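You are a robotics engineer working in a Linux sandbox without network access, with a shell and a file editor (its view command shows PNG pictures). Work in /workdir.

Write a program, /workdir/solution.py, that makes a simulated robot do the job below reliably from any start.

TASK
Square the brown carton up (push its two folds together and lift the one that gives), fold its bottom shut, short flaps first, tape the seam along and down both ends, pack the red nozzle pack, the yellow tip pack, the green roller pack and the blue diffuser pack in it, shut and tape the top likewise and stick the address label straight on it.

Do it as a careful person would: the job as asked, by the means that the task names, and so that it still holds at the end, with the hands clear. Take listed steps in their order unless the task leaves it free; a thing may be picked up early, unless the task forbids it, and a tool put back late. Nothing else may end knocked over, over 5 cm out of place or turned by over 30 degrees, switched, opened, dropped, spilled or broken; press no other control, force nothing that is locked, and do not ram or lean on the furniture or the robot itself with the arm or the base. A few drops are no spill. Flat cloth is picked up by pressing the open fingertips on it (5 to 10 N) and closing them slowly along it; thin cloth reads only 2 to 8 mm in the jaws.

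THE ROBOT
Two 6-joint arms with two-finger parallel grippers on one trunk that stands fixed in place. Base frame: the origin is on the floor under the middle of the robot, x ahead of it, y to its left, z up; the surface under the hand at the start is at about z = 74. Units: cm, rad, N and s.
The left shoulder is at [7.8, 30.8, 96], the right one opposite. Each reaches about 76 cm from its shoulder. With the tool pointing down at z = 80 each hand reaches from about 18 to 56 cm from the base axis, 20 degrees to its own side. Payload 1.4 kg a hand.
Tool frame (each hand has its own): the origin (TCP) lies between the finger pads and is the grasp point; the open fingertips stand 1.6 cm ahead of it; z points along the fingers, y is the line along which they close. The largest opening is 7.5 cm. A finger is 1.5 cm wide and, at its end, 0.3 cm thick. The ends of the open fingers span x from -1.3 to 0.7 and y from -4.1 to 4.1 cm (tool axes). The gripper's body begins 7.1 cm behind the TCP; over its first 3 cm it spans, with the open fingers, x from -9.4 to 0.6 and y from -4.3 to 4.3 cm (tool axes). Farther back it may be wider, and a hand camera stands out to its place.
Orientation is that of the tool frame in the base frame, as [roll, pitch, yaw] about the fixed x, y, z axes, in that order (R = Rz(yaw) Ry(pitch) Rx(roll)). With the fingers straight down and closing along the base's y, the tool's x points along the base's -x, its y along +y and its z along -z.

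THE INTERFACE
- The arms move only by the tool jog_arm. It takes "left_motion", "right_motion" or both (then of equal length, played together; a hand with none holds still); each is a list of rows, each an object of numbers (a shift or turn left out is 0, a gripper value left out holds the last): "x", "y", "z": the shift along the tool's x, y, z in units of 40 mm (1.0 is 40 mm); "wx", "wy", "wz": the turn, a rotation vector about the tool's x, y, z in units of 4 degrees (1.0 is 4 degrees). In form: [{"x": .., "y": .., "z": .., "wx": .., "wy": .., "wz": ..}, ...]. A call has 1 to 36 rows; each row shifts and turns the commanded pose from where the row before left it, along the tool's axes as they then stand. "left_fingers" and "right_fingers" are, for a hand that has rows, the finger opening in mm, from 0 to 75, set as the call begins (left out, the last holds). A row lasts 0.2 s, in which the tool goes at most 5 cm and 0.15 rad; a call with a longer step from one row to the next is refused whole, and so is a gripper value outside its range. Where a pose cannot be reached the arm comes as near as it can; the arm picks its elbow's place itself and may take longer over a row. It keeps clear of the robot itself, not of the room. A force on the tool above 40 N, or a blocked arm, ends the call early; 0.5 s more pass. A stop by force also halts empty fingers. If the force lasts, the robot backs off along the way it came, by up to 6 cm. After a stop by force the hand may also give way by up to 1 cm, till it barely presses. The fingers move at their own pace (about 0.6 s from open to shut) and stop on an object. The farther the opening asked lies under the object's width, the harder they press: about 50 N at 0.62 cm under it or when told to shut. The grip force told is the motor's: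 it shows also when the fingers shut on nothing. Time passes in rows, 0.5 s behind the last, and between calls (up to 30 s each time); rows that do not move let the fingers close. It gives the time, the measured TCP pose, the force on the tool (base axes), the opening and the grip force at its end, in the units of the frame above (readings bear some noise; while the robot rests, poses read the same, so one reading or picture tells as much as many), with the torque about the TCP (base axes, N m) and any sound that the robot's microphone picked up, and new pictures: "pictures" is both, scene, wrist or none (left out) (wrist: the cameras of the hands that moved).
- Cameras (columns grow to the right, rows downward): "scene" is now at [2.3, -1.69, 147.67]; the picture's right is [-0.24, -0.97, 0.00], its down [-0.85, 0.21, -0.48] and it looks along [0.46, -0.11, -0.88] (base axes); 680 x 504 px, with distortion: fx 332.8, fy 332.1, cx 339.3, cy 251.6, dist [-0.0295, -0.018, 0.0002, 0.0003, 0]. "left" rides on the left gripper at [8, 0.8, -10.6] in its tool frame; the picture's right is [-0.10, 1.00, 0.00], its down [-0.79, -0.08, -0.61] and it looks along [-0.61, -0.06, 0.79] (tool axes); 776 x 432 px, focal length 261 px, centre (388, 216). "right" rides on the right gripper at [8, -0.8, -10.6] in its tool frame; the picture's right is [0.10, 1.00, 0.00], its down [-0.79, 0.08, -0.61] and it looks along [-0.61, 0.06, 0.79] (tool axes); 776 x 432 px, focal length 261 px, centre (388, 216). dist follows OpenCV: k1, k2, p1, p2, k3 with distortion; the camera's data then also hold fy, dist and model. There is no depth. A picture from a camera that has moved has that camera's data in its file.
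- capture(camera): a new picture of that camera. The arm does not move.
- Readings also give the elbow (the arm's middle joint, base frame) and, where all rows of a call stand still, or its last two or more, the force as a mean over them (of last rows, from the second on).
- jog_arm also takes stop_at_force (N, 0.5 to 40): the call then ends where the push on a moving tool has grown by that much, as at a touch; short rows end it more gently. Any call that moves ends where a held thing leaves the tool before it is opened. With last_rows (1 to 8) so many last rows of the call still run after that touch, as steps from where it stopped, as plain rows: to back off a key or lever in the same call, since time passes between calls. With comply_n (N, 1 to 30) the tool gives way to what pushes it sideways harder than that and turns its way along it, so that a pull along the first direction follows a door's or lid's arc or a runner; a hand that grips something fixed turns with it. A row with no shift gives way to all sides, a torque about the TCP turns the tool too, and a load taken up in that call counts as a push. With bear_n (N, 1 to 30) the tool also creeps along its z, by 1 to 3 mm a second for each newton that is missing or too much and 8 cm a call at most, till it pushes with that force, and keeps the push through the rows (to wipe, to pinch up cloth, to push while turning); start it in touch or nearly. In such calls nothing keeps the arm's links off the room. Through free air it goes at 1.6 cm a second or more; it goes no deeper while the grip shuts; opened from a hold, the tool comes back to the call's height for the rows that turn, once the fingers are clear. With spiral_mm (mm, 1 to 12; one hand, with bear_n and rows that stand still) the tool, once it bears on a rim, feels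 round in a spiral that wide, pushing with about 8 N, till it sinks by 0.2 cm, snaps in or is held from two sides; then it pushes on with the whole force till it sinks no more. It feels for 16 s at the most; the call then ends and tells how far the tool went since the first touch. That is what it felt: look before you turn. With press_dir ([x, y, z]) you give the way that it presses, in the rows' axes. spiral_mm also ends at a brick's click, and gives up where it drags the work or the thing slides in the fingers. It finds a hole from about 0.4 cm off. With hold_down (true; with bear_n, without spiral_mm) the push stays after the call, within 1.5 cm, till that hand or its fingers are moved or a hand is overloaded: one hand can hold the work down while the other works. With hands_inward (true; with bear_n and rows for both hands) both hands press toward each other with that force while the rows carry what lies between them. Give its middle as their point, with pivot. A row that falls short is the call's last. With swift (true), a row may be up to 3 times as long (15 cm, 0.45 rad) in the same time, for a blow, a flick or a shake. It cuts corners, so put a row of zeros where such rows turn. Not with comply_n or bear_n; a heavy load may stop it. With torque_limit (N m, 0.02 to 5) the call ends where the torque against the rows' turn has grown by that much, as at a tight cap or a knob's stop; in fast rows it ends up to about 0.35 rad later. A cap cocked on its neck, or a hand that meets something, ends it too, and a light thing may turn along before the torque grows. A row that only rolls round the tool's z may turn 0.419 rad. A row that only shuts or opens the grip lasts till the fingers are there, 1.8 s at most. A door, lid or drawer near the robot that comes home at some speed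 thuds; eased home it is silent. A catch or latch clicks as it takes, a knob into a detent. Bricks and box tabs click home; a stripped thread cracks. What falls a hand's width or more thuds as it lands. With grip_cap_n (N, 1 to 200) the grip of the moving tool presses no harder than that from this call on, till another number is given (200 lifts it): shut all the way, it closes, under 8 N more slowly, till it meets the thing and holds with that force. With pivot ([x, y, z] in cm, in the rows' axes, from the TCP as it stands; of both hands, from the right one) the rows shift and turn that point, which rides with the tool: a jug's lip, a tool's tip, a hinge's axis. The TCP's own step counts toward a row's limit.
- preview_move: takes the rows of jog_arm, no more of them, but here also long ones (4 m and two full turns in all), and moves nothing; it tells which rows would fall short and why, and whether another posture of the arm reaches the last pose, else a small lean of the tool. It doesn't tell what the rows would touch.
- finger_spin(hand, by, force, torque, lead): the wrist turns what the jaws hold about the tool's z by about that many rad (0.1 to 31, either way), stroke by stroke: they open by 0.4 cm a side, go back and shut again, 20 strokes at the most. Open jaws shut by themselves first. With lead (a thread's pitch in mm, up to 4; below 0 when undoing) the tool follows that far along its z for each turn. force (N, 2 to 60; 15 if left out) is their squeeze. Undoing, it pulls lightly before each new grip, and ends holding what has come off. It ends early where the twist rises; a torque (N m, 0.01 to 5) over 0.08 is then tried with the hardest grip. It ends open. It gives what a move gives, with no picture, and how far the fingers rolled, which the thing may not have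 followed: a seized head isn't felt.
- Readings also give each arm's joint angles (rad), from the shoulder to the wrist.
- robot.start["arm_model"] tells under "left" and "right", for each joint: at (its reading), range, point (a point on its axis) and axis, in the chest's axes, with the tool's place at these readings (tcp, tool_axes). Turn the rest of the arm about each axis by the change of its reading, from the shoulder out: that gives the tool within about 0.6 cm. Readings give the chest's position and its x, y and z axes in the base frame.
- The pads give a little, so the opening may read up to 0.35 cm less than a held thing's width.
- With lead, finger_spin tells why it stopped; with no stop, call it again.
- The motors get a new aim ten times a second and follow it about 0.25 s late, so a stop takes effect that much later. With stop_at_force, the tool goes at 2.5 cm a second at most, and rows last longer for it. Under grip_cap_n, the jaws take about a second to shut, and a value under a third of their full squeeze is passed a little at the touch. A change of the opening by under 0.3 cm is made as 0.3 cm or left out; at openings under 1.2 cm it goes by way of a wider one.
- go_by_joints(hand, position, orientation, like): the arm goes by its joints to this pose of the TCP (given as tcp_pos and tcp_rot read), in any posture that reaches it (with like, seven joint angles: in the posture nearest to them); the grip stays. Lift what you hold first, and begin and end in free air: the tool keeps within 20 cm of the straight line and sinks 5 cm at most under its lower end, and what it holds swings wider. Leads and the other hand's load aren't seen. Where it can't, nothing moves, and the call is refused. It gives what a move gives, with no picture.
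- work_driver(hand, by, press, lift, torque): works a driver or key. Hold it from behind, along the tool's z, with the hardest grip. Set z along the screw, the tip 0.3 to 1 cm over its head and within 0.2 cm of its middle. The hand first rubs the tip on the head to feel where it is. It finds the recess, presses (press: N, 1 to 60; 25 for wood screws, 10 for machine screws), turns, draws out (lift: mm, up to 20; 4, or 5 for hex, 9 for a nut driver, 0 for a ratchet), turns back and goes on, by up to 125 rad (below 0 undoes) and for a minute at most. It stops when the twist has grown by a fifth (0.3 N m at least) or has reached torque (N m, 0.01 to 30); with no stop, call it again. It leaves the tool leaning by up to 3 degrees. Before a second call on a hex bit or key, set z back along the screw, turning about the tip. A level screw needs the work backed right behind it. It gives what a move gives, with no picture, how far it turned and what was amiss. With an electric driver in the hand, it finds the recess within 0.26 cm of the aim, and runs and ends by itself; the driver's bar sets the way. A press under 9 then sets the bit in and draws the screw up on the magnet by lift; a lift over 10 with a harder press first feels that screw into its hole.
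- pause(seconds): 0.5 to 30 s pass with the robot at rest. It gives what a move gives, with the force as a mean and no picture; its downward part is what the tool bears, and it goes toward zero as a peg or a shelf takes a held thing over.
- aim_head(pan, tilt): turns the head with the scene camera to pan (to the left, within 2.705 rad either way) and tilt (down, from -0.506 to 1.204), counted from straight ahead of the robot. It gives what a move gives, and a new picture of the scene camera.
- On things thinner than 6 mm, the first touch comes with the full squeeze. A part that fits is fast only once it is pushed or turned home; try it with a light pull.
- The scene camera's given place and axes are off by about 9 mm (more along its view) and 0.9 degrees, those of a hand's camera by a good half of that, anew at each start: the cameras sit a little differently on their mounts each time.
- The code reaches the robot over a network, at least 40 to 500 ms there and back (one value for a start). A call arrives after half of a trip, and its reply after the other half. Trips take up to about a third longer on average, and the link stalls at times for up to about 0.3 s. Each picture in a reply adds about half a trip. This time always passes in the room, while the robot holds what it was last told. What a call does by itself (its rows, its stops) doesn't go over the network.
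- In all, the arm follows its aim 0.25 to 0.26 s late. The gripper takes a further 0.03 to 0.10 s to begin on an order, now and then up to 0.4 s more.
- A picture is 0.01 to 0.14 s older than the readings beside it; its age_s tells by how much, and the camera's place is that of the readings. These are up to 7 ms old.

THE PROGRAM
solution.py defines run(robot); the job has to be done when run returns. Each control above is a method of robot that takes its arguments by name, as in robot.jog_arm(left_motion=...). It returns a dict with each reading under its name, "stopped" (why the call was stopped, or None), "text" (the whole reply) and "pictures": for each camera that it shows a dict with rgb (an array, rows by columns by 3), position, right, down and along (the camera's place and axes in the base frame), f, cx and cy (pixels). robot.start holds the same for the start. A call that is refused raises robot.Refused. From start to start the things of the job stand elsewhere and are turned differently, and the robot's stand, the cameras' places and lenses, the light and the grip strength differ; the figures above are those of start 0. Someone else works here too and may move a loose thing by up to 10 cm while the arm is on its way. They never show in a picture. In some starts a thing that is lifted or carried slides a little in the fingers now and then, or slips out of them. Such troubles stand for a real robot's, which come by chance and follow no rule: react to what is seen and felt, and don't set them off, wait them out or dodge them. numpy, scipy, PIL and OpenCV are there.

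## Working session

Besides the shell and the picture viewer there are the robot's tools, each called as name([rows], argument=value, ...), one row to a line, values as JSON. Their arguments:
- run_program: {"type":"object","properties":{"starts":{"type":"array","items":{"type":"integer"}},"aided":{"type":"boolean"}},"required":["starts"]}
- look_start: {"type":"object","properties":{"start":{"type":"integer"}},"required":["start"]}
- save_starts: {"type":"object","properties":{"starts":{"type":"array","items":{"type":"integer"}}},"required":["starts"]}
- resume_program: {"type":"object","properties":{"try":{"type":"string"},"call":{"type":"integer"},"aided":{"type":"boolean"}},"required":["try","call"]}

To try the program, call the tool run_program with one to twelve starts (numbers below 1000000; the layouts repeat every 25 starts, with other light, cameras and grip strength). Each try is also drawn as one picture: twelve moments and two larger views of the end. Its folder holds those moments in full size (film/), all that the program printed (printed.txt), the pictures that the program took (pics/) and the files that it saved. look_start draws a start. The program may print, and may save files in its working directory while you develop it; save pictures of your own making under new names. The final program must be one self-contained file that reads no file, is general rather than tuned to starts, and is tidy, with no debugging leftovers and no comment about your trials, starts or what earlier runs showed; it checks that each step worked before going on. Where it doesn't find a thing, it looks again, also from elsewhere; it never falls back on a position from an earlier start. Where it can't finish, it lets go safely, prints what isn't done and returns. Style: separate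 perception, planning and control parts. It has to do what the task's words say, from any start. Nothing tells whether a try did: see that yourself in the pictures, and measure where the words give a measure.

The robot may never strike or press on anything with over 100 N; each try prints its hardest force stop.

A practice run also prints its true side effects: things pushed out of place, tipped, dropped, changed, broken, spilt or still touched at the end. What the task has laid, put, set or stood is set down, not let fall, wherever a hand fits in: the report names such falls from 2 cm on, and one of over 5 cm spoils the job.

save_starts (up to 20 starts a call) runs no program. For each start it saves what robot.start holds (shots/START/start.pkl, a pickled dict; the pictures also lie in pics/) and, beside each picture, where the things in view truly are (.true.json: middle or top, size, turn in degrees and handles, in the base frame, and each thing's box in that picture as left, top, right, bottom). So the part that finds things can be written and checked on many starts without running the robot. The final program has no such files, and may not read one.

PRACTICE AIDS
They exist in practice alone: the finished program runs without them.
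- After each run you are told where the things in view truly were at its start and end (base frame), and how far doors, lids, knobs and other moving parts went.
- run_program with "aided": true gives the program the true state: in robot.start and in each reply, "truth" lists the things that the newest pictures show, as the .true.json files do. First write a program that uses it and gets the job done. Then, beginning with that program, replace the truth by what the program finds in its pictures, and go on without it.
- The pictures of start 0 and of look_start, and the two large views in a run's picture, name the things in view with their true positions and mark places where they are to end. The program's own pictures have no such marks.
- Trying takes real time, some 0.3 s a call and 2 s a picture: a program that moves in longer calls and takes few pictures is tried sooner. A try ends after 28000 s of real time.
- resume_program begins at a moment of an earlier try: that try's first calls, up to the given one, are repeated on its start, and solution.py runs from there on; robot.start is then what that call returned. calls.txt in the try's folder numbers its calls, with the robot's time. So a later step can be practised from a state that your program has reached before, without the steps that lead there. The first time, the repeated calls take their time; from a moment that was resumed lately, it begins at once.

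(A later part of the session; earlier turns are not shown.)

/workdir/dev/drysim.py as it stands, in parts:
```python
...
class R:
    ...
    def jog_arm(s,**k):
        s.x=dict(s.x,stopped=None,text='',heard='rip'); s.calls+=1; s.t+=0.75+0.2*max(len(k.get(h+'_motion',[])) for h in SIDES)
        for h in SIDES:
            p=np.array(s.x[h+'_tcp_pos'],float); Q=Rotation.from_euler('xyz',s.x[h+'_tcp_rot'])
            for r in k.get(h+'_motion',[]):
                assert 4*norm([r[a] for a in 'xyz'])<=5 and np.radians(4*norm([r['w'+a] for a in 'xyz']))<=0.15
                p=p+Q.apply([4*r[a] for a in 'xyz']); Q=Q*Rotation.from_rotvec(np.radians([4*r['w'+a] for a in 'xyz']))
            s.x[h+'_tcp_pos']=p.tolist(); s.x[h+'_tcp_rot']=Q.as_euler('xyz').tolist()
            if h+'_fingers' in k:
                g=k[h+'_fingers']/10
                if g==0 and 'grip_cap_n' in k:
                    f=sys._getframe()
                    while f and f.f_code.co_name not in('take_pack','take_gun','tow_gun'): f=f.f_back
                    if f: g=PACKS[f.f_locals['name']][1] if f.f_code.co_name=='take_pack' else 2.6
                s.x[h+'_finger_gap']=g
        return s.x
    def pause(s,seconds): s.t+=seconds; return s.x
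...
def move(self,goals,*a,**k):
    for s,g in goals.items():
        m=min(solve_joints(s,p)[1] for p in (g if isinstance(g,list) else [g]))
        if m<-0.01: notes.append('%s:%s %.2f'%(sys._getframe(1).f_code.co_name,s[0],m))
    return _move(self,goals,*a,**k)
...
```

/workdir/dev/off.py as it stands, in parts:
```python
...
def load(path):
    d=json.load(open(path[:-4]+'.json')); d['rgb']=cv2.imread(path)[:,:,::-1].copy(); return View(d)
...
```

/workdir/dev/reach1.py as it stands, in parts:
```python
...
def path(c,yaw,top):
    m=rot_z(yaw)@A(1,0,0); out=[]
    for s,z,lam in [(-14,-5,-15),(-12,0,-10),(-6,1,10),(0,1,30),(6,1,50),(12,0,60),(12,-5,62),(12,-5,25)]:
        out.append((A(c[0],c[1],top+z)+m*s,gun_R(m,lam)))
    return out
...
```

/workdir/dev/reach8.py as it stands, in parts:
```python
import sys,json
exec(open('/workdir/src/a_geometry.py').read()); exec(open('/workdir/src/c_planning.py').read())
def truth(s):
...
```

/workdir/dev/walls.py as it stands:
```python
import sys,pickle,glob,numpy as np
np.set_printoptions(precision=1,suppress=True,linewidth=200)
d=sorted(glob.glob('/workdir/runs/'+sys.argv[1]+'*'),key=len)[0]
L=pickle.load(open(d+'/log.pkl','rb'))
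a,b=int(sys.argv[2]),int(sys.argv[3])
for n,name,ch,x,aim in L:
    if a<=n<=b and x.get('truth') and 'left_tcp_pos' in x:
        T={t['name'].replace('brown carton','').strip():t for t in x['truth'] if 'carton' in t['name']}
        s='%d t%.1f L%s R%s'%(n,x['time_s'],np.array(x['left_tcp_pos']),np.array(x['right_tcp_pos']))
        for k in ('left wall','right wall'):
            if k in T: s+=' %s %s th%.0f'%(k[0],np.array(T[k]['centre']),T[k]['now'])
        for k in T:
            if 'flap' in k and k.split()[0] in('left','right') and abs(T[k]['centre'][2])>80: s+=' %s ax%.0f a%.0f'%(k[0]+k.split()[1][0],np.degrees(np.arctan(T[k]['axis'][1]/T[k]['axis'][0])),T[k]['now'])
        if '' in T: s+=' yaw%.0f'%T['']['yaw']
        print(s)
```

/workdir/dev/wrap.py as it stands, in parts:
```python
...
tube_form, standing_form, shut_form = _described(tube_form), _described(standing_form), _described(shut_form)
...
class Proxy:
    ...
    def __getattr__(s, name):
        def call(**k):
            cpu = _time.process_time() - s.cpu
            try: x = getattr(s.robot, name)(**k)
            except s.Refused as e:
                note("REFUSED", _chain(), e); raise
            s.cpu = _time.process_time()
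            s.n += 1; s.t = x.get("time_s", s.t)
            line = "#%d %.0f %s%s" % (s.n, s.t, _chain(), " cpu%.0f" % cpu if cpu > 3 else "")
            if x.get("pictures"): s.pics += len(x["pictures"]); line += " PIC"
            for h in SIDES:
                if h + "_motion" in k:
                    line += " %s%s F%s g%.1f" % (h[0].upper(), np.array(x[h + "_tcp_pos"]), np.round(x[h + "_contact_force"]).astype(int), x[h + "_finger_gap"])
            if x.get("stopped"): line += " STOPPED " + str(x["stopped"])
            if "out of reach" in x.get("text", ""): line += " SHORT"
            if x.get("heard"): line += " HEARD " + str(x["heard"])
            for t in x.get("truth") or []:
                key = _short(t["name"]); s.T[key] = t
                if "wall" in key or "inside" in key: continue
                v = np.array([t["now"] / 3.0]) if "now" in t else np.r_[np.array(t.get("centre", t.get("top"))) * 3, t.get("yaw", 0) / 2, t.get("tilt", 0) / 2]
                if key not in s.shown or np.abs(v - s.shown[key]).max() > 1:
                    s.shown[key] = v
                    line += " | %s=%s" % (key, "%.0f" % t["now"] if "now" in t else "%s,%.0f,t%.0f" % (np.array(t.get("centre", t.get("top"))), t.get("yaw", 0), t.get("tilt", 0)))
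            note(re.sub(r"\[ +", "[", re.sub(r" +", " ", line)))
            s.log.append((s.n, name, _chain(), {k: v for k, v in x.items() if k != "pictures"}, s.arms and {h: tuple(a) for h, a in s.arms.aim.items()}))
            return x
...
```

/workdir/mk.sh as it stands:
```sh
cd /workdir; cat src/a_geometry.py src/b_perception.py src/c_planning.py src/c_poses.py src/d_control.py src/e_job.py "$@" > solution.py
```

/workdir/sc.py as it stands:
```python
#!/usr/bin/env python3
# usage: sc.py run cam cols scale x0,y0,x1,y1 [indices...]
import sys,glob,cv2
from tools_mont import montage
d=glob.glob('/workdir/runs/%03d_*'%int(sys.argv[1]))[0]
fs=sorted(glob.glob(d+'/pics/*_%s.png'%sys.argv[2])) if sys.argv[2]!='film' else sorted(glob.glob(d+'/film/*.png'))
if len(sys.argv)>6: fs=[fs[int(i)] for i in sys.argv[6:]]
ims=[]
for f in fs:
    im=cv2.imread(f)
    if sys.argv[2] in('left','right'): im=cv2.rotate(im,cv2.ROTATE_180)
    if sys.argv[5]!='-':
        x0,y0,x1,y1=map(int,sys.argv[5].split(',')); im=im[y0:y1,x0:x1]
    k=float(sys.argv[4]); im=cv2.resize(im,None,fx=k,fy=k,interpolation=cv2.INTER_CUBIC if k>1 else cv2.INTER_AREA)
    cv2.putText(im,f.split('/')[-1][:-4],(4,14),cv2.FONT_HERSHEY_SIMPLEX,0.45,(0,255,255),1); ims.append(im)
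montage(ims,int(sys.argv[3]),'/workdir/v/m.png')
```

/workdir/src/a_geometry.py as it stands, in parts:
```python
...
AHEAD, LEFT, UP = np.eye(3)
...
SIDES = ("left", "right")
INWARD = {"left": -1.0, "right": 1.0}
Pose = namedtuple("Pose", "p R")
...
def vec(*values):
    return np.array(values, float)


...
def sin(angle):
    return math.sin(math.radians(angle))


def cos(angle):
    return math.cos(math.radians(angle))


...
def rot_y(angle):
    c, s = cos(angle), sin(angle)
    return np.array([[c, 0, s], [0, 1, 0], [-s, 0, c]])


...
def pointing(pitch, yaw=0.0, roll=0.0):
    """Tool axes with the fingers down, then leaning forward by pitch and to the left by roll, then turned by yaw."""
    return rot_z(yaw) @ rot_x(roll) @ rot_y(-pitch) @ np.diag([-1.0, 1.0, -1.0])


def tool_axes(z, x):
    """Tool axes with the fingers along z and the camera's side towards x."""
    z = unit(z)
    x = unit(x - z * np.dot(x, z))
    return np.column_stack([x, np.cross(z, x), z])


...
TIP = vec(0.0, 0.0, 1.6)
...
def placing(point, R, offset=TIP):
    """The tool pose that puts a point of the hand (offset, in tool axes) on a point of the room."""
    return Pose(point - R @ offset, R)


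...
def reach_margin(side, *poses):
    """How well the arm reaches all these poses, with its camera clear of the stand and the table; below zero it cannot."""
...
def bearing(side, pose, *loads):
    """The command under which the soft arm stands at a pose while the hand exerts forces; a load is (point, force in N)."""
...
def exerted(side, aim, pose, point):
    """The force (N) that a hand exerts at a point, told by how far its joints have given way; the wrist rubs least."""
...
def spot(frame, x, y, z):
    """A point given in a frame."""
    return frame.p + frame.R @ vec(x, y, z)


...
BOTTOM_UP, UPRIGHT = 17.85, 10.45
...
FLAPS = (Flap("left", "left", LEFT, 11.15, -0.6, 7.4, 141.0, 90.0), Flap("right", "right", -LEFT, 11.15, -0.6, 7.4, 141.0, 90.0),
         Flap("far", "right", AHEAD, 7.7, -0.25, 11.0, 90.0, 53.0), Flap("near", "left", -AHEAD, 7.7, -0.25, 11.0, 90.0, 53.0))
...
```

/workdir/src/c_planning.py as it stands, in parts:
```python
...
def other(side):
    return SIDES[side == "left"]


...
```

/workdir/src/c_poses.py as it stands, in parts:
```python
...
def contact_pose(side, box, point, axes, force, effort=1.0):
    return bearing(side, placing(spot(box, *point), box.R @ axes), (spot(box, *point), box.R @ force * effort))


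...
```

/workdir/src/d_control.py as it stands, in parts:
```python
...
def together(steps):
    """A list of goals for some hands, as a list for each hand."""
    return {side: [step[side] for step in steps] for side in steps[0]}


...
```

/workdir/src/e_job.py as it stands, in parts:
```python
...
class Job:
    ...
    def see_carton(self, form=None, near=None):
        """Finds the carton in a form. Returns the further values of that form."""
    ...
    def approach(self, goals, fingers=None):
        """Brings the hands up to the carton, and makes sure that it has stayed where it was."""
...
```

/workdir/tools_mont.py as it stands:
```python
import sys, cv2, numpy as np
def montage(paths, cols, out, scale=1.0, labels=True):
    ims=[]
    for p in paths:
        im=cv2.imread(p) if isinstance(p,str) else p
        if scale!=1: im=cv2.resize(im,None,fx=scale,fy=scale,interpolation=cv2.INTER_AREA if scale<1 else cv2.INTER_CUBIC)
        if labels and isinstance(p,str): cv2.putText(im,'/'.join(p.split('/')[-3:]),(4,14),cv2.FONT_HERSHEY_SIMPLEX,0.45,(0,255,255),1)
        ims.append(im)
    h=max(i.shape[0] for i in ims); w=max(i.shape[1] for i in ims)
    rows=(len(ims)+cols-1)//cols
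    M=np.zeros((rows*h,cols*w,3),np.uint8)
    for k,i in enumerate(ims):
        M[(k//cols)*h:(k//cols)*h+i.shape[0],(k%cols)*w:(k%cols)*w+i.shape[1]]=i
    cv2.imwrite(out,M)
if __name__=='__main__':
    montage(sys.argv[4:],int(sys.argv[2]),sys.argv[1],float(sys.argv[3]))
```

```bash
cd /workdir; cat > dev/lag.py <<'E'
import sys,pickle,glob,numpy as np
sys.path.insert(0,'/workdir')
exec(open('/workdir/src/a_geometry.py').read())
np.set_printoptions(precision=1,suppress=True,linewidth=200)
d=sorted(glob.glob('/workdir/runs/'+sys.argv[1]+'*'),key=len)[0]
L=pickle.load(open(d+'/log.pkl','rb'))
a,b=int(sys.argv[2]),int(sys.argv[3])
for k,(n,name,ch,x,aim) in enumerate(L):
    if a<=n<=b and 'left_tcp_pos' in x and name=='jog_arm':
        aim=L[k+1][4]; s='%d'%n
        for h in SIDES:
            P=Pose(np.array(x[h+'_tcp_pos']),Rotation.from_euler('xyz',x[h+'_tcp_rot']).as_matrix()); A=Pose(*aim[h])
            s+=' %s tip%s lag%s ex%s F%s'%(h[0],spot(P,*TIP),spot(A,*TIP)-spot(P,*TIP),exerted(h,A,P,spot(P,*TIP)),np.round(x[h+'_contact_force']).astype(int))
        for t in x.get('truth') or []:
            if 'flap' in t['name'] and t['centre'][2]>83 and abs(t['now'])>1: s+=' %s=%.0f'%(t['name'].split()[2][0],t['now'])
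        print(re.sub(r' +',' ',s).replace('[ ','['))
E
python3 dev/lag.py 083_start21 91 96; python3 dev/lag.py 083_start1 66 73;  python3 dev/lag.py 083_start0 58 60; python3 dev/lag.py 083_start5 82 88
```

```text
91 l tip[44.2 8.1 97.2] lag[0.1 -0.3 -0.1] ex[-0. -0.8 -0.7] F[-1 2 -1] r tip[43.8 -14.6 89.9] lag[0. 0.4 -0.1] ex[0.4 1.4 -1.3] F[-3 -1 0] l=3 r=3
92 l tip[44.2 7.3 96.6] lag[-0.1 -1.3 0.1] ex[-0. -2.7 -1.2] F[0 4 1] r tip[43.9 -14.4 90. ] lag[-0. 1.2 0. ] ex[0.7 2.9 -2. ] F[-1 -3 0] l=10 r=5
93 l tip[44.3 7.1 95.6] lag[-0.3 -2. 0.1] ex[0. -4.4 -2.1] F[3 4 3] r tip[43.9 -14.4 90. ] lag[-0.1 1.4 0.1] ex[0.6 3.4 -1.8] F[-1 -4 0] l=13 r=5
94 l tip[44.4 7.2 94.3] lag[-0.6 -3.4 0.2] ex[-0.3 -7.2 -3. ] F[1 7 2] r tip[43.9 -14.4 90. ] lag[-0.1 1.4 0.1] ex[0.6 3.3 -1.8] F[-1 -4 1] l=16 r=5
95 l tip[44.4 6.1 93.2] lag[-0.7 -4.1 0.4] ex[-0.5 -8.4 -3.1] F[-5 12 0] r tip[44.1 -15.7 89.8] lag[-0.3 2.2 0.1] ex[0.7 5.2 -2.9] F[1 -6 2] l=14 r=9
96 l tip[44.2 4.7 92.6] lag[-0.7 -5.4 0.1] ex[-0.5 -9.7 -4.3] F[-3 12 2] r tip[44.4 -17. 89.7] lag[-0.6 3. 0. ] ex[0.9 6.9 -4. ] F[-3 -8 2] l=17 r=12
66 l tip[44.1 8.3 97.2] lag[0.1 -0.4 -0.1] ex[0.4 -1.4 -0.9] F[1 0 1] r tip[44.3 -14.6 89.7] lag[-0. 0.4 0.1] ex[0. 0.7 -0.3] F[0 -2 1] l=3 r=2
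67 l tip[44.2 7.4 96.7] lag[-0.1 -1.4 0. ] ex[0.2 -3.6 -1.6] F[0 4 1] r tip[44.2 -14.4 89.7] lag[-0. 1.3 0.3] ex[0.4 2.8 -1.1] F[-1 -4 1] l=12 r=3
68 l tip[44.3 6.9 95.6] lag[-0.4 -2.1 0.1] ex[0.1 -5.2 -2.3] F[5 5 4] r tip[44.2 -14.5 89.7] lag[-0. 1.6 0.4] ex[0.5 3.5 -1.2] F[-1 -4 0] l=19 r=3
69 l tip[44.2 5.3 94.8] lag[-0.5 -1.8 -0.4] ex[-0.4 -4.9 -2.9] F[-4 5 1] r tip[44.2 -14.5 89.7] lag[-0.1 1.5 0.3] ex[0.5 3.2 -1.1] F[-1 -3 0] l=41 r=3
70 l tip[44.2 4.5 94.1] lag[-0.6 -1.6 -0.9] ex[0. -5. -4.3] F[1 6 4] r tip[44.3 -14.5 89.7] lag[-0.1 1.1 0.2] ex[0.6 2.7 -1.1] F[-1 -4 0] l=54 r=4
71 l tip[44.2 3.9 93. ] lag[-0.6 -1.6 -1.2] ex[0.4 -4.8 -5.3] F[-3 6 3] r tip[44.4 -14.6 89.7] lag[-0.1 0.7 0. ] ex[0.3 1.7 -1. ] F[1 -1 0] l=73 r=4
72 l tip[44.1 2.8 91.7] lag[-0.5 -0.6 -1.5] ex[0.1 -3. -5.1] F[4 2 5] r tip[44.4 -14.7 89.6] lag[-0.1 0.2 -0.2] ex[0.4 0.7 -1. ] F[-5 -1 1] l=96 r=4
73 l tip[44. 2. 90.] lag[-0.2 0.7 -1.3] ex[0.3 -0.1 -3.5] F[-4 2 1] r tip[44.4 -14.8 89.7] lag[-0.1 0.2 -0.2] ex[0.4 0.8 -1.1] F[-1 -1 0] l=111 r=4
58 l tip[42.7 9. 97.1] lag[0.1 -0.5 0. ] ex[-0.1 -0.8 -0.6] F[1 1 1] r tip[43.9 -14. 89.6] lag[-0.2 0.4 0.2] ex[0.1 0.2 0. ] F[0 -1 0] l=3 r=4
59 l tip[42.8 7.7 96.6] lag[-0. -1. 0.2] ex[-0. -2.1 -0.9] F[0 1 2] r tip[43.8 -13.4 89.7] lag[-0.2 0.8 0.3] ex[0.3 1.6 -0.5] F[0 -2 0] r=5 l=6
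60 l tip[42.8 7.2 96.3] lag[-0.1 -0.7 -0.5] ex[0.2 -2.6 -2.7] F[3 2 5] r tip[44. -13. 89.9] lag[-0.4 0.8 0.2] ex[-0.2 1.3 -0.2] F[2 -2 1] r=5 l=4
82 l tip[42.7 7.6 97.1] lag[0. -0.4 -0. ] ex[0.3 -1.2 -0.7] F[-2 2 0] r tip[42.7 -15.3 89.7] lag[0.1 0.5 0.1] ex[0.4 0.8 -0.6] F[-1 -1 0] l=4 r=4
83 l tip[42.5 6.6 96.7] lag[0. -1.2 0.1] ex[0.5 -3.4 -1.3] F[3 3 3] r tip[42.7 -15.1 89.8] lag[0. 1.2 0.2] ex[0.5 2.6 -1.3] F[-2 -3 0] l=14 r=5
84 l tip[42.7 6.4 95.6] lag[-0.2 -1.9 0. ] ex[0.2 -4.8 -2.4] F[0 6 2] r tip[42.7 -15.1 89.8] lag[-0.1 1.5 0.3] ex[0.4 3.5 -1.3] F[2 -5 1] l=18 r=6
85 l tip[42.8 5.3 94.7] lag[-0.4 -2.1 -0.3] ex[0.2 -5.7 -3.4] F[-1 7 3] r tip[42.8 -15.2 89.8] lag[-0.1 1.4 0.3] ex[0.4 3.3 -1.4] F[-2 -4 1] l=36 r=6
86 l tip[42.8 4.2 93.8] lag[-0.6 -2. -0.5] ex[0.2 -5.7 -4.1] F[1 6 5] r tip[42.8 -15.3 89.8] lag[-0.1 1.1 0.1] ex[0.3 2.8 -1.4] F[1 -3 2] l=55 r=6 b=-2
87 l tip[42.9 3.5 93.2] lag[-0.8 -2.2 -1.2] ex[0.2 -6.4 -6. ] F[-2 8 6] r tip[42.9 -15.6 89.8] lag[-0.1 1. -0.1] ex[0.1 2.6 -1.7] F[1 -4 1] l=66 r=7 b=-2
88 l tip[42.7 2. 91.6] lag[-0.8 -1. -1.3] ex[-0. -3.8 -5.1] F[-1 3 4] r tip[42.9 -15.8 89.7] lag[-0.1 0.5 -0.2] ex[0.2 1.7 -1.7] F[0 -2 2] l=96 r=8 b=-2
```

```bash
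cd /workdir; cat > /tmp/t.py <<'E'
import sys
for f in 'a_geometry b_perception c_planning c_poses'.split(): exec(open(f'/workdir/src/{f}.py').read())
def axes(side,pitch,lean):
    forward, inward = rot_y(-pitch), INWARD[side] * LEFT
    return tool_axes(forward @ -UP * cos(lean) + inward * sin(lean), forward @ -AHEAD)
for side in SIDES:
  for x in (40,44,48):
    for lean in (40,50,60):
        row=[]
        for pitch in (-10,0,10,20,30,40,50):
            m=INWARD[side]; ms=[]
            for y,z in ((14,97),(6,97),(5,91),(14,89.5),(14,82),(11,82),(5,84)):
                ms.append(reach_margin(side,placing(vec(x,-3-m*y,z),axes(side,pitch,lean))))
            row.append('%5.2f'%min(ms))
        print(side,x,lean,*row)
E
python3 /tmp/t.py; ./sc.py 83 left 2 0.8 - 0 1 >/dev/null 2>&1; ls runs/083_start0/pics | head -30
```

```text
left 40 40  0.21  0.43  0.65  0.85  0.70  0.52  0.34
left 40 50  0.31  0.52  0.70  0.72  0.58  0.42  0.25
left 40 60  0.41  0.49  0.51  0.53  0.44  0.29  0.15
left 44 40  0.07  0.33  0.58  0.82  0.70  0.52  0.34
left 44 50  0.18  0.43  0.66  0.72  0.58  0.42  0.25
left 44 60  0.29  0.49  0.51  0.52  0.44  0.29  0.15
left 48 40 -0.26  0.13  0.38  0.65  0.70  0.52  0.34
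left 48 50 -0.04  0.28  0.52  0.71  0.58  0.42  0.25
left 48 60  0.11  0.38  0.51  0.52  0.44  0.29  0.15
right 40 40  0.08  0.30  0.51  0.73  0.70  0.52  0.34
right 40 50  0.12  0.32  0.52  0.65  0.58  0.42  0.25
right 40 60  0.12  0.31  0.48  0.47  0.44  0.29  0.15
right 44 40 -0.05  0.21  0.45  0.69  0.70  0.52  0.34
right 44 50 -0.01  0.23  0.46  0.65  0.58  0.42  0.25
right 44 60  0.01  0.22  0.44  0.47  0.44  0.29  0.15
right 48 40 -0.37  0.05  0.36  0.63  0.70  0.52  0.34
right 48 50 -0.29  0.09  0.37  0.63  0.58  0.42  0.25
right 48 60 -0.20  0.09  0.35  0.47  0.44  0.29  0.15
000_left.json
000_left.png
000_right.json
000_right.png
000_scene.json
000_scene.png
002_scene.json
002_scene.png
003_scene.json
003_scene.png
004_scene.json
004_scene.png
005_scene.json
005_scene.png
006_scene.json
006_scene.png
007_scene.json
007_scene.png
008_scene.json
008_scene.png
009_scene.json
009_scene.png
010_scene.json
010_scene.png
014_left.json
014_left.png
018_scene.json
018_scene.png
019_scene.json
019_scene.png
```

View /workdir/runs/083_start0/film/09_176s.png

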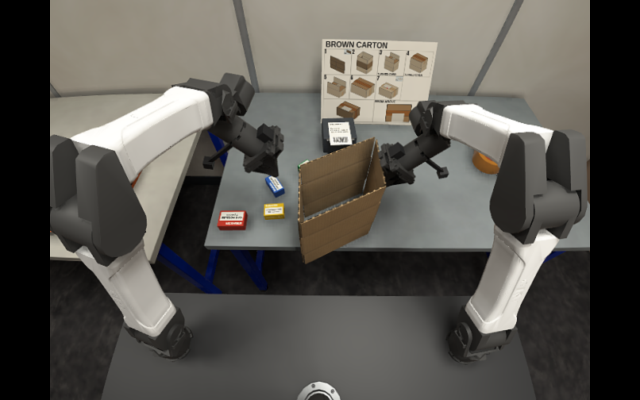

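```bash
cd /workdir; cat > dev/x20.py <<'E'
def axes_of(side,pitch,lean):
    forward, inward = rot_y(-pitch), INWARD[side] * LEFT
    return tool_axes(forward @ -UP * cos(lean) + inward * sin(lean), forward @ -AHEAD)
def experiment(job, px):
    arms, box, top = job.arms, job.bench.carton, BOTTOM_UP
    for flap in FLAPS[:2]:
        side, hinge = flap.side, top + flap.rise
        def poses(angle, effort=1.0, back=0.0, lean=50):
            r = 6.0
            force = np.interp(angle, (0, 15, 30, 45), (12, 24, 30, 33)) / r * effort
            tip = flap.out * (flap.half - r * sin(angle) + 0.5 * cos(angle) + back) + UP * (hinge + r * cos(angle) + 0.4 * sin(angle))
            wall = -flap.out * (flap.half + 0.5 + back) + UP * (hinge - 1.8)
            way = max(angle - 5, 0) if angle < 80 else 90
            return {side: contact_pose(side, box, tip, axes_of(side, 15, 50), -force * (flap.out * cos(way) + UP * sin(way))),
                    other(side): contact_pose(other(side), box, wall, axes_of(other(side), 20, 50), force * flap.out * cos(way) * 0.8)}
        job.approach(poses(0, 0, 2.5))
        for angle in (0, 15, 30, 45, 60, 75, 90):
            arms.move(poses(angle), step=0.8)
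        arms.pause(5)
        arms.move(together([poses(a, 0, b) for a, b in ((70, 0), (50, 0), (30, 1), (15, 2.5))]), step=1.4)
        job.see_carton(standing_form(top, 0))
        box = job.bench.carton
E
./mkdev.py - 083_start0 c54 dev/x20.py
```

```text
resume /workdir/runs/083_start0 call 54
```

resume_program(try="083_start0", call=54, aided=true)

```text
start 0: the program ran to its end; ended at 186 s after 16 calls; force stops 0; side effects: none; picture: runs/084_start0/film.png
truly, at the start (base frame, cm): brown carton middle [43.6, -23.1, 74.2], turned -72.0 degrees; red nozzle pack middle [43.4, -3.7, 75.5], turned 99.0 degrees; brown carton inside top [39.4, -24.6, 81.8], turned -72.0 degrees; yellow tip pack middle [39.0, 8.3, 75.4], turned -92.0 degrees; green roller pack middle [61.9, 4.9, 75.6], turned 133.0 degrees; blue diffuser pack middle [54.4, 15.4, 75.5], turned 33.0 degrees; address label middle [73.7, -6.7, 81.5], turned -87.0 degrees; brown carton left bottom flap middle [34.4, -22.5, 74.8], turned to 0.0 degrees (shut 90.0, open 0.0); brown carton front bottom flap middle [35.2, -25.9, 74.2], turned to 0.0 degrees (shut 90.0, open 0.0); brown carton left wall middle [42.5, -19.8, 74.8], turned to 2.0 degrees (shut 90.0, open 0.0); brown carton back bottom flap middle [39.9, -40.2, 75.1], turned to 0.0 degrees (shut 90.0, open 0.0); brown carton left top flap middle [50.6, -17.1, 74.8], turned to 0.0 degrees (shut 90.0, open 0.0); brown carton front top flap middle [52.0, -20.4, 74.2], turned to 0.0 degrees (shut 90.0, open 0.0); brown carton back wall middle [48.3, -37.4, 75.1], turned to 178.0 degrees (shut 90.0, open 0.0); brown carton back top flap middle [56.7, -34.6, 75.1], turned to 0.0 degrees (shut 90.0, open 0.0)
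truly, at the end (base frame, cm): brown carton middle [32.7, -7.2, 86.6], turned -81.0 degrees; red nozzle pack middle [41.0, 27.2, 75.5], turned 91.0 degrees; brown carton inside top [40.3, -5.9, 91.1], turned -81.0 degrees; yellow tip pack middle [44.4, 14.6, 75.4], turned -85.0 degrees; green roller pack middle [61.9, 4.9, 75.6], turned 133.0 degrees; blue diffuser pack middle [54.4, 15.4, 75.5], turned 33.0 degrees; address label middle [73.7, -6.7, 81.5], turned -87.0 degrees; brown carton right bottom flap middle [42.1, -16.8, 95.1], turned to -0.0 degrees (shut 90.0, open 0.0); brown carton right wall middle [42.1, -16.8, 86.6], turned to 91.1 degrees (shut 90.0, open 0.0); brown carton right top flap middle [42.1, -16.8, 78.2], turned to -0.0 degrees (shut 90.0, open 0.0); brown carton front bottom flap middle [32.7, -7.2, 95.5], turned to 0.1 degrees (shut 90.0, open 0.0)
truly, parts that move: brown carton left bottom flap turns from 90 (shut) to 0 (open) degrees: 0 at the start, 0 to 15.4 on the way, 1.3 at the end; brown carton front bottom flap turns from 90 (shut) to 0 (open) degrees: 0 at the start, 0 to 0.1 on the way, 0.1 at the end; brown carton left wall turns from 90 (shut) to 0 (open) degrees: 2 at the start, 2 to 135 on the way, 91.2 at the end; brown carton back bottom flap turns from 90 (shut) to 0 (open) degrees: 0 at the start, 0 to 0.7 on the way, 0.7 at the end; brown carton left top flap turns from 90 (shut) to 0 (open) degrees: 0 at the start, 0 to 0 on the way, -0 at the end; brown carton front top flap turns from 90 (shut) to 0 (open) degrees: 0 at the start, 0 to 0.5 on the way, 0.4 at the end; brown carton back wall turns from 90 (shut) to 0 (open) degrees: 178 at the start, 45 to 178 on the way, 88.8 at the end; brown carton back top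 flap turns from 90 (shut) to 0 (open) degrees: 0 at the start, -0.3 to 5.4 on the way, 1 at the end
FAILED experiment: a move was stopped: stopped in row 6 (left hand): the arm was blocked (hand on something outside); the commanded pose is now the measured one | 186 s, 70 calls, 2 pics | ['a move was stopped: stopped in row 6 (left hand): the arm was blocked (hand on something outside); the commanded pose is now the measured one @ send < <genexpr>']
```

```bash
cd /workdir; python3 dev/lag.py 084 55 70 | cut -c1-220; python3 dev/walls.py 084 55 70 | cut -c1-200
```

```text
55 l tip[42.8 11.6 97. ] lag[0. 0. 0.3] ex[-0.4 0.9 0.7] F[3 0 1] r tip[43.9 -16.6 89.2] lag[-0.1 -0.1 0.2] ex[-0.3 -1. 0.7] F[2 1 1]
57 l tip[42.5 8.7 97.4] lag[0.2 -0.2 0.2] ex[-0. -0.2 -0.2] F[0 0 0] r tip[43.7 -13.8 89.6] lag[-0.2 0.1 0.2] ex[0. 0. 0.] F[1 0 0]
58 l tip[42.6 6.9 97.5] lag[-0.1 -0.4 0. ] ex[-0.5 -1.3 -0.5] F[0 2 1] r tip[43.6 -13.7 89.7] lag[-0.3 0.5 0.3] ex[-0.1 1.6 -0.1] F[2 -1 0] l=5
59 l tip[42.3 5.4 96.3] lag[0.1 -0.3 0.1] ex[-0.2 -0.7 -0.4] F[-2 1 -1] r tip[43.5 -13.2 89.9] lag[-0.2 0.2 0.1] ex[-0.3 0.3 0.2] F[4 -2 -1]
60 l tip[42.4 4.2 95.1] lag[-0.1 -0.1 -0.3] ex[-0. -1. -1.1] F[0 1 0] r tip[43.5 -13.3 89.9] lag[-0.2 0.2 0.1] ex[-0.3 0. 0.1] F[0 0 -1]
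61 l tip[42.4 3.6 93.2] lag[-0.1 -0.1 -0.3] ex[-0.1 -0.6 -1.1] F[0 -1 1] r tip[43.5 -13.4 89.9] lag[-0.1 0. -0. ] ex[0. -0.1 -0.3] F[-2 0 0]
62 l tip[42.3 3.5 91. ] lag[-0. -0. -0.2] ex[-0.3 -0.1 -0.7] F[0 1 1] r tip[43.6 -13.6 89.8] lag[-0. -0.1 -0.1] ex[0.2 -0.4 -0.2] F[-1 0 0]
63 l tip[42.2 3.7 88.9] lag[0.1 0.1 -0.2] ex[-0.1 0.1 -0.5] F[2 0 2] r tip[43.7 -14. 89.4] lag[0.1 -0.2 0. ] ex[0.3 -0.5 0.2] F[-4 1 -1]
65 l tip[42.8 10.1 96.6] lag[0.1 -0.1 0.5] ex[-0.5 1.3 1.1] F[1 -1 0] r tip[43.9 -16.6 89.5] lag[-0. -0.1 -0. ] ex[0.1 -0.1 0.2] F[-1 1 0]
67 l tip[35.1 2.2 97.9] lag[-2.5 3.6 -8.5] ex[1.9 -0.2 -10. ] F[-4 -1 11] r tip[58.3 -16.8 88.8] lag[-3.3 -0.1 0.3] ex[-3.9 -1.8 1.1] F[3 1 -3] l=15
68 l tip[35.2 1.8 98.7] lag[0. 0. 0.] ex[0. 0. 0.] F[-1 0 1] r tip[57.4 -16.9 82.2] lag[0. 0. 0.] ex[0. 0. 0.] F[0 0 -1] l=1
69 l tip[35.1 1.9 98.4] lag[0.1 -0.1 0.3] ex[0.4 -0.7 0. ] F[-1 0 1] r tip[56. -17. 80.3] lag[-1. -0.1 -0.8] ex[-2.5 0.2 -0.9] F[-5 0 0] l=1
55 t149.0 L[42.5 12.8 98. ] R[ 43.6 -17.9  90.2] l [42.1  8.  86.6] th85 r [ 44.1 -14.3  86.6] th85 lb ax0 a-0 rb ax-0 a-0 yaw-85
57 t151.3 L[42.2 10.  98.4] R[ 43.4 -15.1  90.5] l [42.1  8.4 86.6] th85 r [ 44.2 -13.8  86.6] th85 lb ax0 a-0 rb ax-0 a-0 yaw-84
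58 t152.7 L[42.3  8.1 98.5] R[ 43.4 -15.   90.6] l [37.   7.3 86.6] th72 r [ 44.3 -13.8  86.6] th72 rb ax2 a-0 lb ax2 a5 yaw-71
59 t154.2 L[42.1  6.6 97.3] R[ 43.2 -14.5  90.8] l [33.1  6.  86.6] th63 r [ 44.6 -13.2  86.6] th63 rb ax5 a-0 lb ax5 a1 yaw-59
60 t155.7 L[42.1  5.5 96.1] R[ 43.2 -14.6  90.8] l [32.4  5.7 86.6] th64 r [ 44.5 -13.1  86.6] th64 rb ax7 a-0 lb ax7 a1 yaw-57
61 t157.1 L[42.1  4.8 94.2] R[ 43.2 -14.7  90.8] l [32.   5.5 86.6] th65 r [ 44.3 -13.1  86.6] th65 rb ax9 a-0 lb ax9 a1 yaw-56
62 t158.5 L[42.   4.6 92.1] R[ 43.3 -14.8  90.7] l [31.6  5.4 86.6] th66 r [ 44.2 -13.1  86.6] th66 rb ax11 a-0 lb ax11 a1 yaw-55
63 t160.1 L[41.9  4.8 90. ] R[ 43.4 -15.3  90.4] l [31.6  5.3 86.6] th66 r [ 44.1 -13.1  86.6] th66 rb ax11 a-0 lb ax11 a1 yaw-55
64 t165.9 L[41.9  4.9 90. ] R[ 43.4 -15.3  90.4] l [31.6  5.3 86.6] th66 r [ 44.1 -13.1  86.6] th66 rb ax11 a-0 lb ax11 a1 yaw-55
65 t169.2 L[42.5 11.3 97.6] R[ 43.6 -17.8  90.4] l [31.5  5.3 86.6] th67 r [ 44.1 -13.1  86.6] th67 rb ax12 a-0 lb ax12 a1 yaw-55
67 t175.6 L[33.9  3.2 98.5] R[ 58.1 -17.9  89.8] l [38.1  5.7 86.4] th92 r [ 41.5 -16.4  87.2] th92 lb ax10 a15 rb ax10 a-0 yaw-81
68 t178.2 L[34.1  2.7 99.4] R[ 57.3 -18.1  83.3] l [38.5  5.2 86.6] th91 r [ 42.1 -16.8  86.6] th91 lb ax10 a1 rb ax10 a-0 yaw-81
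69 t179.8 L[34.   2.9 99.1] R[ 56.  -18.1  81.4] l [38.5  5.3 86.6] th91 r [ 42.1 -16.8  86.7] th91 lb ax10 a1 rb ax10 a-0 yaw-81
70 t186.0 L[19.4 50.4 99.2] R[ 19.9 -50.   98.3] r [ 42.1 -16.8  86.6] th91 rb ax10 a-0 yaw-81Traceback (most recent call last):
  File "/workdir/dev/lag.py", line 10, in <module>
    aim=L[k+1][4]; s='%d'%n
        ~^^^^^
IndexError: list index out of range
```

```bash
cd /workdir; cat > dev/x20.py <<'E'
def short_flap_pose(side, box, top, angle, force=0.0):
    m = INWARD[side]
    tip = spot(box, 0, -m * (11.15 - 6.0 * sin(angle) + 0.9 * cos(angle)), top - 0.6 + 6.0 * cos(angle) + 0.4 * sin(angle))
    pose = placing(tip, box.R @ pointing(np.interp(angle, (60, 130), (40, 24)), m * 90))
    return bearing(side, pose, (tip, box.R @ vec(0, m * cos(angle), -sin(angle)) * force))
def experiment(job, px):
    arms, box, top = job.arms, job.bench.carton, BOTTOM_UP
    def hands(angle, force=0.0):
        return {side: short_flap_pose(side, box, top, angle, force) for side in SIDES}
    job.approach(hands(-30))
    arms.move(together([hands(angle, 3.5 * min(angle / 50, 1)) for angle in (0, 20, 40, 60)]), step=1.2)
    arms.move(together([hands(angle, 3.5 * min(angle / 50, 1)) for angle in (80, 100)]), step=1.2)
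    arms.pause(1)
E
./mkdev.py - 083_start0 c54 dev/x20.py; sed -i 's/aim=L\[k+1\]\[4\]/aim=L[min(k+1,len(L)-1)][4]/' dev/lag.py
```

```text
resume /workdir/runs/083_start0 call 54
```

resume_program(try="083_start0", call=54, aided=true)

```text
start 0: the program ran to its end; ended at 161 s after 6 calls; force stops 0; side effects: pk carton left bottom is still touched; pk carton right bottom is still touched; picture: runs/085_start0/film.png
truly, at the start (base frame, cm): brown carton middle [43.6, -23.1, 74.2], turned -72.0 degrees; red nozzle pack middle [43.4, -3.7, 75.5], turned 99.0 degrees; brown carton inside top [39.4, -24.6, 81.8], turned -72.0 degrees; yellow tip pack middle [39.0, 8.3, 75.4], turned -92.0 degrees; green roller pack middle [61.9, 4.9, 75.6], turned 133.0 degrees; blue diffuser pack middle [54.4, 15.4, 75.5], turned 33.0 degrees; address label middle [73.7, -6.7, 81.5], turned -87.0 degrees; brown carton left bottom flap middle [34.4, -22.5, 74.8], turned to 0.0 degrees (shut 90.0, open 0.0); brown carton front bottom flap middle [35.2, -25.9, 74.2], turned to 0.0 degrees (shut 90.0, open 0.0); brown carton left wall middle [42.5, -19.8, 74.8], turned to 2.0 degrees (shut 90.0, open 0.0); brown carton back bottom flap middle [39.9, -40.2, 75.1], turned to 0.0 degrees (shut 90.0, open 0.0); brown carton left top flap middle [50.6, -17.1, 74.8], turned to 0.0 degrees (shut 90.0, open 0.0); brown carton front top flap middle [52.0, -20.4, 74.2], turned to 0.0 degrees (shut 90.0, open 0.0); brown carton back wall middle [48.3, -37.4, 75.1], turned to 178.0 degrees (shut 90.0, open 0.0); brown carton back top flap middle [56.7, -34.6, 75.1], turned to 0.0 degrees (shut 90.0, open 0.0)
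truly, at the end (base frame, cm): brown carton middle [35.7, -3.0, 86.6], turned -85.0 degrees; red nozzle pack middle [41.0, 27.2, 75.5], turned 91.0 degrees; brown carton inside top [43.3, -2.3, 91.1], turned -85.0 degrees; yellow tip pack middle [44.4, 14.6, 75.4], turned -85.0 degrees; green roller pack middle [61.9, 4.9, 75.6], turned 133.0 degrees; blue diffuser pack middle [54.4, 15.4, 75.5], turned 33.0 degrees; address label middle [73.7, -6.7, 81.5], turned -87.0 degrees; brown carton left bottom flap middle [42.5, 4.8, 90.4], turned to 103.6 degrees (shut 90.0, open 0.0); brown carton right bottom flap middle [44.2, -10.0, 90.4], turned to 104.5 degrees (shut 90.0, open 0.0); brown carton right wall middle [44.4, -13.7, 86.6], turned to 87.5 degrees (shut 90.0, open 0.0); brown carton left wall middle [42.3, 8.5, 86.6], turned to 87.5 degrees (shut 90.0, open 0.0); brown carton back bottom flap middle [51.1, -2.2, 95.5], turned to -1.5 degrees (shut 90.0, open 0.0); brown carton front bottom flap middle [35.6, -3.0, 95.5], turned to -1.4 degrees (shut 90.0, open 0.0); brown carton back wall middle [51.0, -2.2, 86.6], turned to 92.5 degrees (shut 90.0, open 0.0); brown carton right top flap middle [44.4, -13.7, 78.2], turned to -0.0 degrees (shut 90.0, open 0.0); brown carton left top flap middle [42.3, 8.6, 78.2], turned to -0.0 degrees (shut 90.0, open 0.0)
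truly, parts that move: brown carton left bottom flap turns from 90 (shut) to 0 (open) degrees: 0 at the start, 0 to 103.6 on the way, 103.6 at the end; brown carton front bottom flap turns from 90 (shut) to 0 (open) degrees: 0 at the start, -2.3 to 0.1 on the way, -1.4 at the end; brown carton left wall turns from 90 (shut) to 0 (open) degrees: 2 at the start, 2 to 87.5 on the way, 87.5 at the end; brown carton back bottom flap turns from 90 (shut) to 0 (open) degrees: 0 at the start, -1.9 to 0 on the way, -1.5 at the end; brown carton left top flap turns from 90 (shut) to 0 (open) degrees: 0 at the start, 0 to 0 on the way, -0 at the end; brown carton front top flap turns from 90 (shut) to 0 (open) degrees: 0 at the start, 0 to 0 on the way, 0 at the end; brown carton back wall turns from 90 (shut) to 0 (open) degrees: 178 at the start, 92.5 to 178 on the way, 92.5 at the end; brown carton back top flap turns from 90 (shut) to 0 (open) degrees: 0 at the start, 0 to 1.4 on the way, 1.3 at the end
DONE | 161 s, 60 calls, 1 pics | []
```

```bash
cd /workdir; python3 dev/lag.py 085 55 70 | cut -c1-220; python3 dev/walls.py 085 55 70 | cut -c1-200
```

```text
55 l tip[42.7 12.4 96. ] lag[0.1 -0.1 0.3] ex[-0.4 0.7 0.8] F[5 0 2] r tip[43.9 -17.6 96.1] lag[-0. 0.1 0.2] ex[0.3 -0.1 0.4] F[-4 1 -2]
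56 l tip[42.8 12.4 96.3] lag[0.1 -0.1 0.2] ex[-0.4 0.8 0.6] F[-4 1 -2] r tip[44. -17.6 96.1] lag[-0.1 0.1 0.2] ex[0.3 -0.1 0.3] F[0 -1 -1]
58 l tip[43.1 5.1 94.5] lag[-0.5 -1.4 -0.9] ex[0.4 -4.2 -4.5] F[-1 5 4] r tip[43.8 -10.4 94.6] lag[-0.7 1.8 -0.8] ex[0.3 5.1 -4.9] F[-2 -4 4] r=44 l=46 f=-2 b=-2
59 l tip[43.5 3.9 90.9] lag[-1. -0.2 -1.8] ex[-0.2 -2. -5.7] F[1 0 6] r tip[43.7 -9.1 91.2] lag[-0.8 0.6 -1.9] ex[0.5 2.7 -7.1] F[4 -1 7] l=103 r=104 b=-2 f=-1
55 t152.2 L[42.6 13.5 97.2] R[ 44.  -18.6  97.3] l [42.1  8.  86.6] th85 r [ 44.1 -14.3  86.6] th85 rb ax-0 a-0 lb ax0 a-0 yaw-85
56 t153.2 L[42.8 13.4 97.5] R[ 44.  -18.6  97.3] l [42.1  8.  86.6] th85 r [ 44.1 -14.3  86.6] th85 rb ax-0 a-0 lb ax0 a-0 yaw-85
58 t157.1 L[43.   6.1 95.8] R[ 43.8 -11.4  95.8] l [42.   8.6 86.6] th84 r [ 44.3 -13.7  86.6] th84 rb ax1 a44 lb ax1 a46 yaw-84
59 t158.9 L[43.4  4.6 92.3] R[43.7 -9.9 92.6] l [42.3  8.6 86.6] th88 r [ 44.4 -13.7  86.6] th88 lb ax3 a103 rb ax3 a104 yaw-85
60 t160.8 L[43.4  4.6 92.3] R[43.8 -9.9 92.5] l [42.3  8.5 86.6] th88 r [ 44.4 -13.7  86.6] th88 lb ax3 a104 rb ax3 a104 yaw-85
```

```bash
cd /workdir; python3 - <<'E'
import pickle,numpy as np
L=pickle.load(open('runs/080_start3/log.pkl','rb'))
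for n,name,ch,x,aim in L:
    if 266<=n<=310 and x.get('truth') and name!='capture':
        T={t['name'].replace('brown carton','').strip():t for t in x['truth'] if 'carton' in t['name']}
        print(n,ch[:28],np.round(x['left_tcp_pos'],1),np.round(x['right_tcp_pos'],1),' '.join('%s=%.1f'%(k[0]+k.split()[1][0],t['now']) for k,t in T.items() if 'now' in t and 'bottom' not in k), [ (k[0],np.round(t['centre'],1).tolist()) for k,t in T.items() if k in('left wall',)])
E
./sc.py 80 scene 4 1.5 230,170,450,350 $(ls runs/080_start3/pics/*_scene.png | awk '{n=substr($0,length($0)-12,3)+0; if(n>=268&&n<=312) print NR-1}' | head -8)
```

```text
266 move<grip<let_go<pack [48.  -5.6 77.2] [ 20.  -50.   98.2] rw=92.3 ft=0.4 bw=87.7 lw=92.3 rt=-0.0 [('l', [43.1, 7.0, 79.2])]
267 move<pack [44.1 -9.5 95.4] [ 20.  -50.   98.2] rt=-0.0 ft=0.4 bt=0.9 rw=92.3 lt=-1.5 bw=87.7 []
268 move<travel<approach<fold_sh [43.1 12.  90.2] [ 44.1 -20.1  90.1] rt=-0.0 lt=-1.5 rw=92.3 lw=92.3 ft=0.4 bt=0.9 bw=87.7 [('l', [43.1, 7.0, 79.2])]
269 move<settle<approach<fold_sh [43.2 12.1 90.3] [ 44.4 -19.7  90.1] rt=-0.0 lt=-1.5 rw=92.3 lw=92.3 ft=0.4 bt=0.9 bw=87.7 [('l', [43.1, 7.0, 79.2])]
271 move<fold_short_flaps<fold [43.9  4.6 84.9] [ 43.6 -11.9  80.4] lt=22.9 rt=125.0 lw=92.3 rw=92.3 bw=87.7 [('l', [43.8, 3.6, 79.2])]
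272 move<settle<fold_short_flaps [43.9  4.5 84.8] [ 43.7 -11.8  80.4] lt=23.0 rt=124.9 lw=92.3 rw=92.3 bw=87.7 [('l', [43.8, 3.6, 79.2])]
273 move<settle<fold_short_flaps [43.8  4.4 84.3] [ 43.7 -11.6  80.7] lt=23.8 rt=122.8 lw=92.3 rw=92.3 bw=87.7 bt=0.9 [('l', [43.8, 3.6, 79.2])]
274 move<settle<fold_short_flaps [45.4  1.9 84.2] [ 44.3 -11.3  80.8] lt=21.2 lw=92.3 rt=90.4 bw=87.7 rw=92.3 [('l', [45.6, 0.9, 79.2])]
275 pause<fold_short_flaps<fold [45.4  1.9 84.1] [ 44.4 -11.4  80.8] lt=21.1 lw=92.3 rt=90.1 bw=87.7 rw=92.3 [('l', [45.6, 0.9, 79.2])]
276 move<fold_short_flaps<fold [43.5 10.3 90.7] [ 44.2 -17.9  90.4] rt=70.0 bt=0.9 lt=10.1 ft=0.3 rw=92.3 lw=92.3 bw=87.7 [('l', [45.6, 0.9, 79.2])]
278 move<free_hands<fold [43.7 10.3 90.6] [ 44.2 -17.9  90.4] rt=70.0 bt=0.9 lt=10.1 ft=0.3 lw=92.3 bw=87.7 [('l', [45.6, 0.9, 79.2])]
279 move<travel<park<free_hands [20.7 50.2 98.1] [ 19.9 -50.2  98. ] rt=70.0 bt=0.9 []
282 move<travel<approach<squeeze [46.4  5.2 85.4] [ 44.6 -25.5  85. ] lt=10.1 lw=92.3 rt=70.0 ft=0.3 bt=0.9 bw=87.7 [('l', [45.6, 0.9, 79.2])]
283 move<settle<approach<squeeze [46.2  5.3 84.7] [ 45.1 -25.6  85. ] lt=10.1 lw=92.3 rt=70.0 ft=0.3 bt=0.9 bw=87.7 [('l', [45.6, 0.9, 79.2])]
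284 move<settle<approach<squeeze [46.4  5.2 85. ] [ 45.2 -25.5  85.1] lt=10.1 lw=92.3 rt=70.0 ft=0.3 bt=0.9 bw=87.7 [('l', [45.6, 0.9, 79.2])]
286 move<squeeze_along<shift_box [42.8  7.7 85.1] [ 43.5 -16.5  84.9] lt=10.1 rt=70.0 lw=92.3 ft=0.3 bt=0.9 bw=87.7 [('l', [42.2, 6.7, 79.2])]
287 move<squeeze_along<shift_box [43.1 11.3 84.7] [ 43.3 -19.4  85.2] lt=10.1 lw=92.3 rt=70.0 ft=0.3 bt=0.9 bw=87.7 [('l', [42.2, 6.7, 79.2])]
289 move<travel<approach<fold_sh [42.5 11.4 89.8] [ 43.7 -20.5  89.9] lt=10.1 rt=70.0 lw=92.3 ft=0.3 bt=0.9 bw=87.7 [('l', [42.2, 6.7, 79.2])]
291 move<fold_short_flaps<fold [42.3  3.3 84.9] [ 42.9 -11.4  80.4] lt=20.5 lw=92.3 rt=104.2 bw=87.7 ft=0.3 bt=0.9 [('l', [42.0, 2.1, 79.2])]
292 move<settle<fold_short_flaps [43.6  2.1 84.8] [ 43.6 -12.6  80.3] lt=19.2 lw=92.3 rt=105.2 bw=87.7 ft=0.3 bt=0.9 [('l', [43.4, 0.9, 79.2])]
293 move<settle<fold_short_flaps [43.5  2.2 84.3] [ 43.6 -12.5  80.7] lt=19.1 lw=92.3 rt=102.4 bw=87.7 ft=0.3 bt=0.9 [('l', [43.4, 0.9, 79.2])]
294 move<settle<fold_short_flaps [43.3  2.2 84. ] [ 43.5 -12.4  80.9] lt=19.6 lw=92.3 rt=100.3 bw=87.7 ft=0.3 bt=0.9 [('l', [43.4, 0.9, 79.2])]
295 pause<fold_short_flaps<fold [43.3  2.3 84. ] [ 43.5 -12.4  80.9] lt=19.6 lw=92.3 rt=100.2 bw=87.7 ft=0.3 bt=0.9 [('l', [43.4, 0.8, 79.2])]
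296 move<fold_short_flaps<fold [42.8  9.6 90.6] [ 43.7 -18.6  90.7] rt=70.0 lt=10.2 ft=0.3 bt=0.9 lw=92.3 bw=87.7 [('l', [43.4, 0.8, 79.2])]
298 move<free_hands<fold [42.8  9.3 90.6] [ 43.7 -18.6  90.6] rt=70.0 lt=10.2 ft=0.3 bt=0.9 lw=92.3 bw=87.7 [('l', [43.4, 0.8, 79.2])]
299 move<travel<park<free_hands [20.5 50.1 98.1] [ 20.1 -50.   98. ] rt=70.0 bt=0.9 []
302 move<travel<approach<squeeze [44.   5.  84.6] [ 44.3 -25.5  85.1] lt=10.2 lw=92.3 rt=70.0 ft=0.3 bt=0.9 bw=87.7 [('l', [43.4, 0.8, 79.2])]
303 move<settle<approach<squeeze [44.   5.1 84.7] [ 44.3 -25.4  85.1] lt=10.2 lw=92.3 rt=70.0 ft=0.3 bt=0.9 bw=87.7 [('l', [43.4, 0.8, 79.2])]
305 move<squeeze_along<shift_box [43.2  7.7 85. ] [ 43.4 -16.4  85. ] lt=10.2 rt=70.0 lw=92.3 ft=0.3 bt=0.9 bw=87.7 [('l', [42.0, 6.8, 79.2])]
306 move<squeeze_along<shift_box [43.4 11.3 84.6] [ 42.9 -19.4  85. ] lt=10.2 lw=92.3 rt=70.0 bt=0.9 ft=0.3 bw=87.7 [('l', [42.0, 6.8, 79.2])]
308 move<travel<approach<fold_sh [42.3 11.7 89.8] [ 43.6 -20.3  89.7] lt=10.2 rt=70.0 lw=92.3 ft=0.3 bt=0.9 bw=87.7 [('l', [42.0, 6.8, 79.2])]
309 move<settle<approach<fold_sh [42.4 11.6 89.8] [ 43.7 -20.1  90. ] lt=10.2 rt=70.0 lw=92.3 ft=0.3 bt=0.9 bw=87.7 [('l', [42.0, 6.8, 79.2])]
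```

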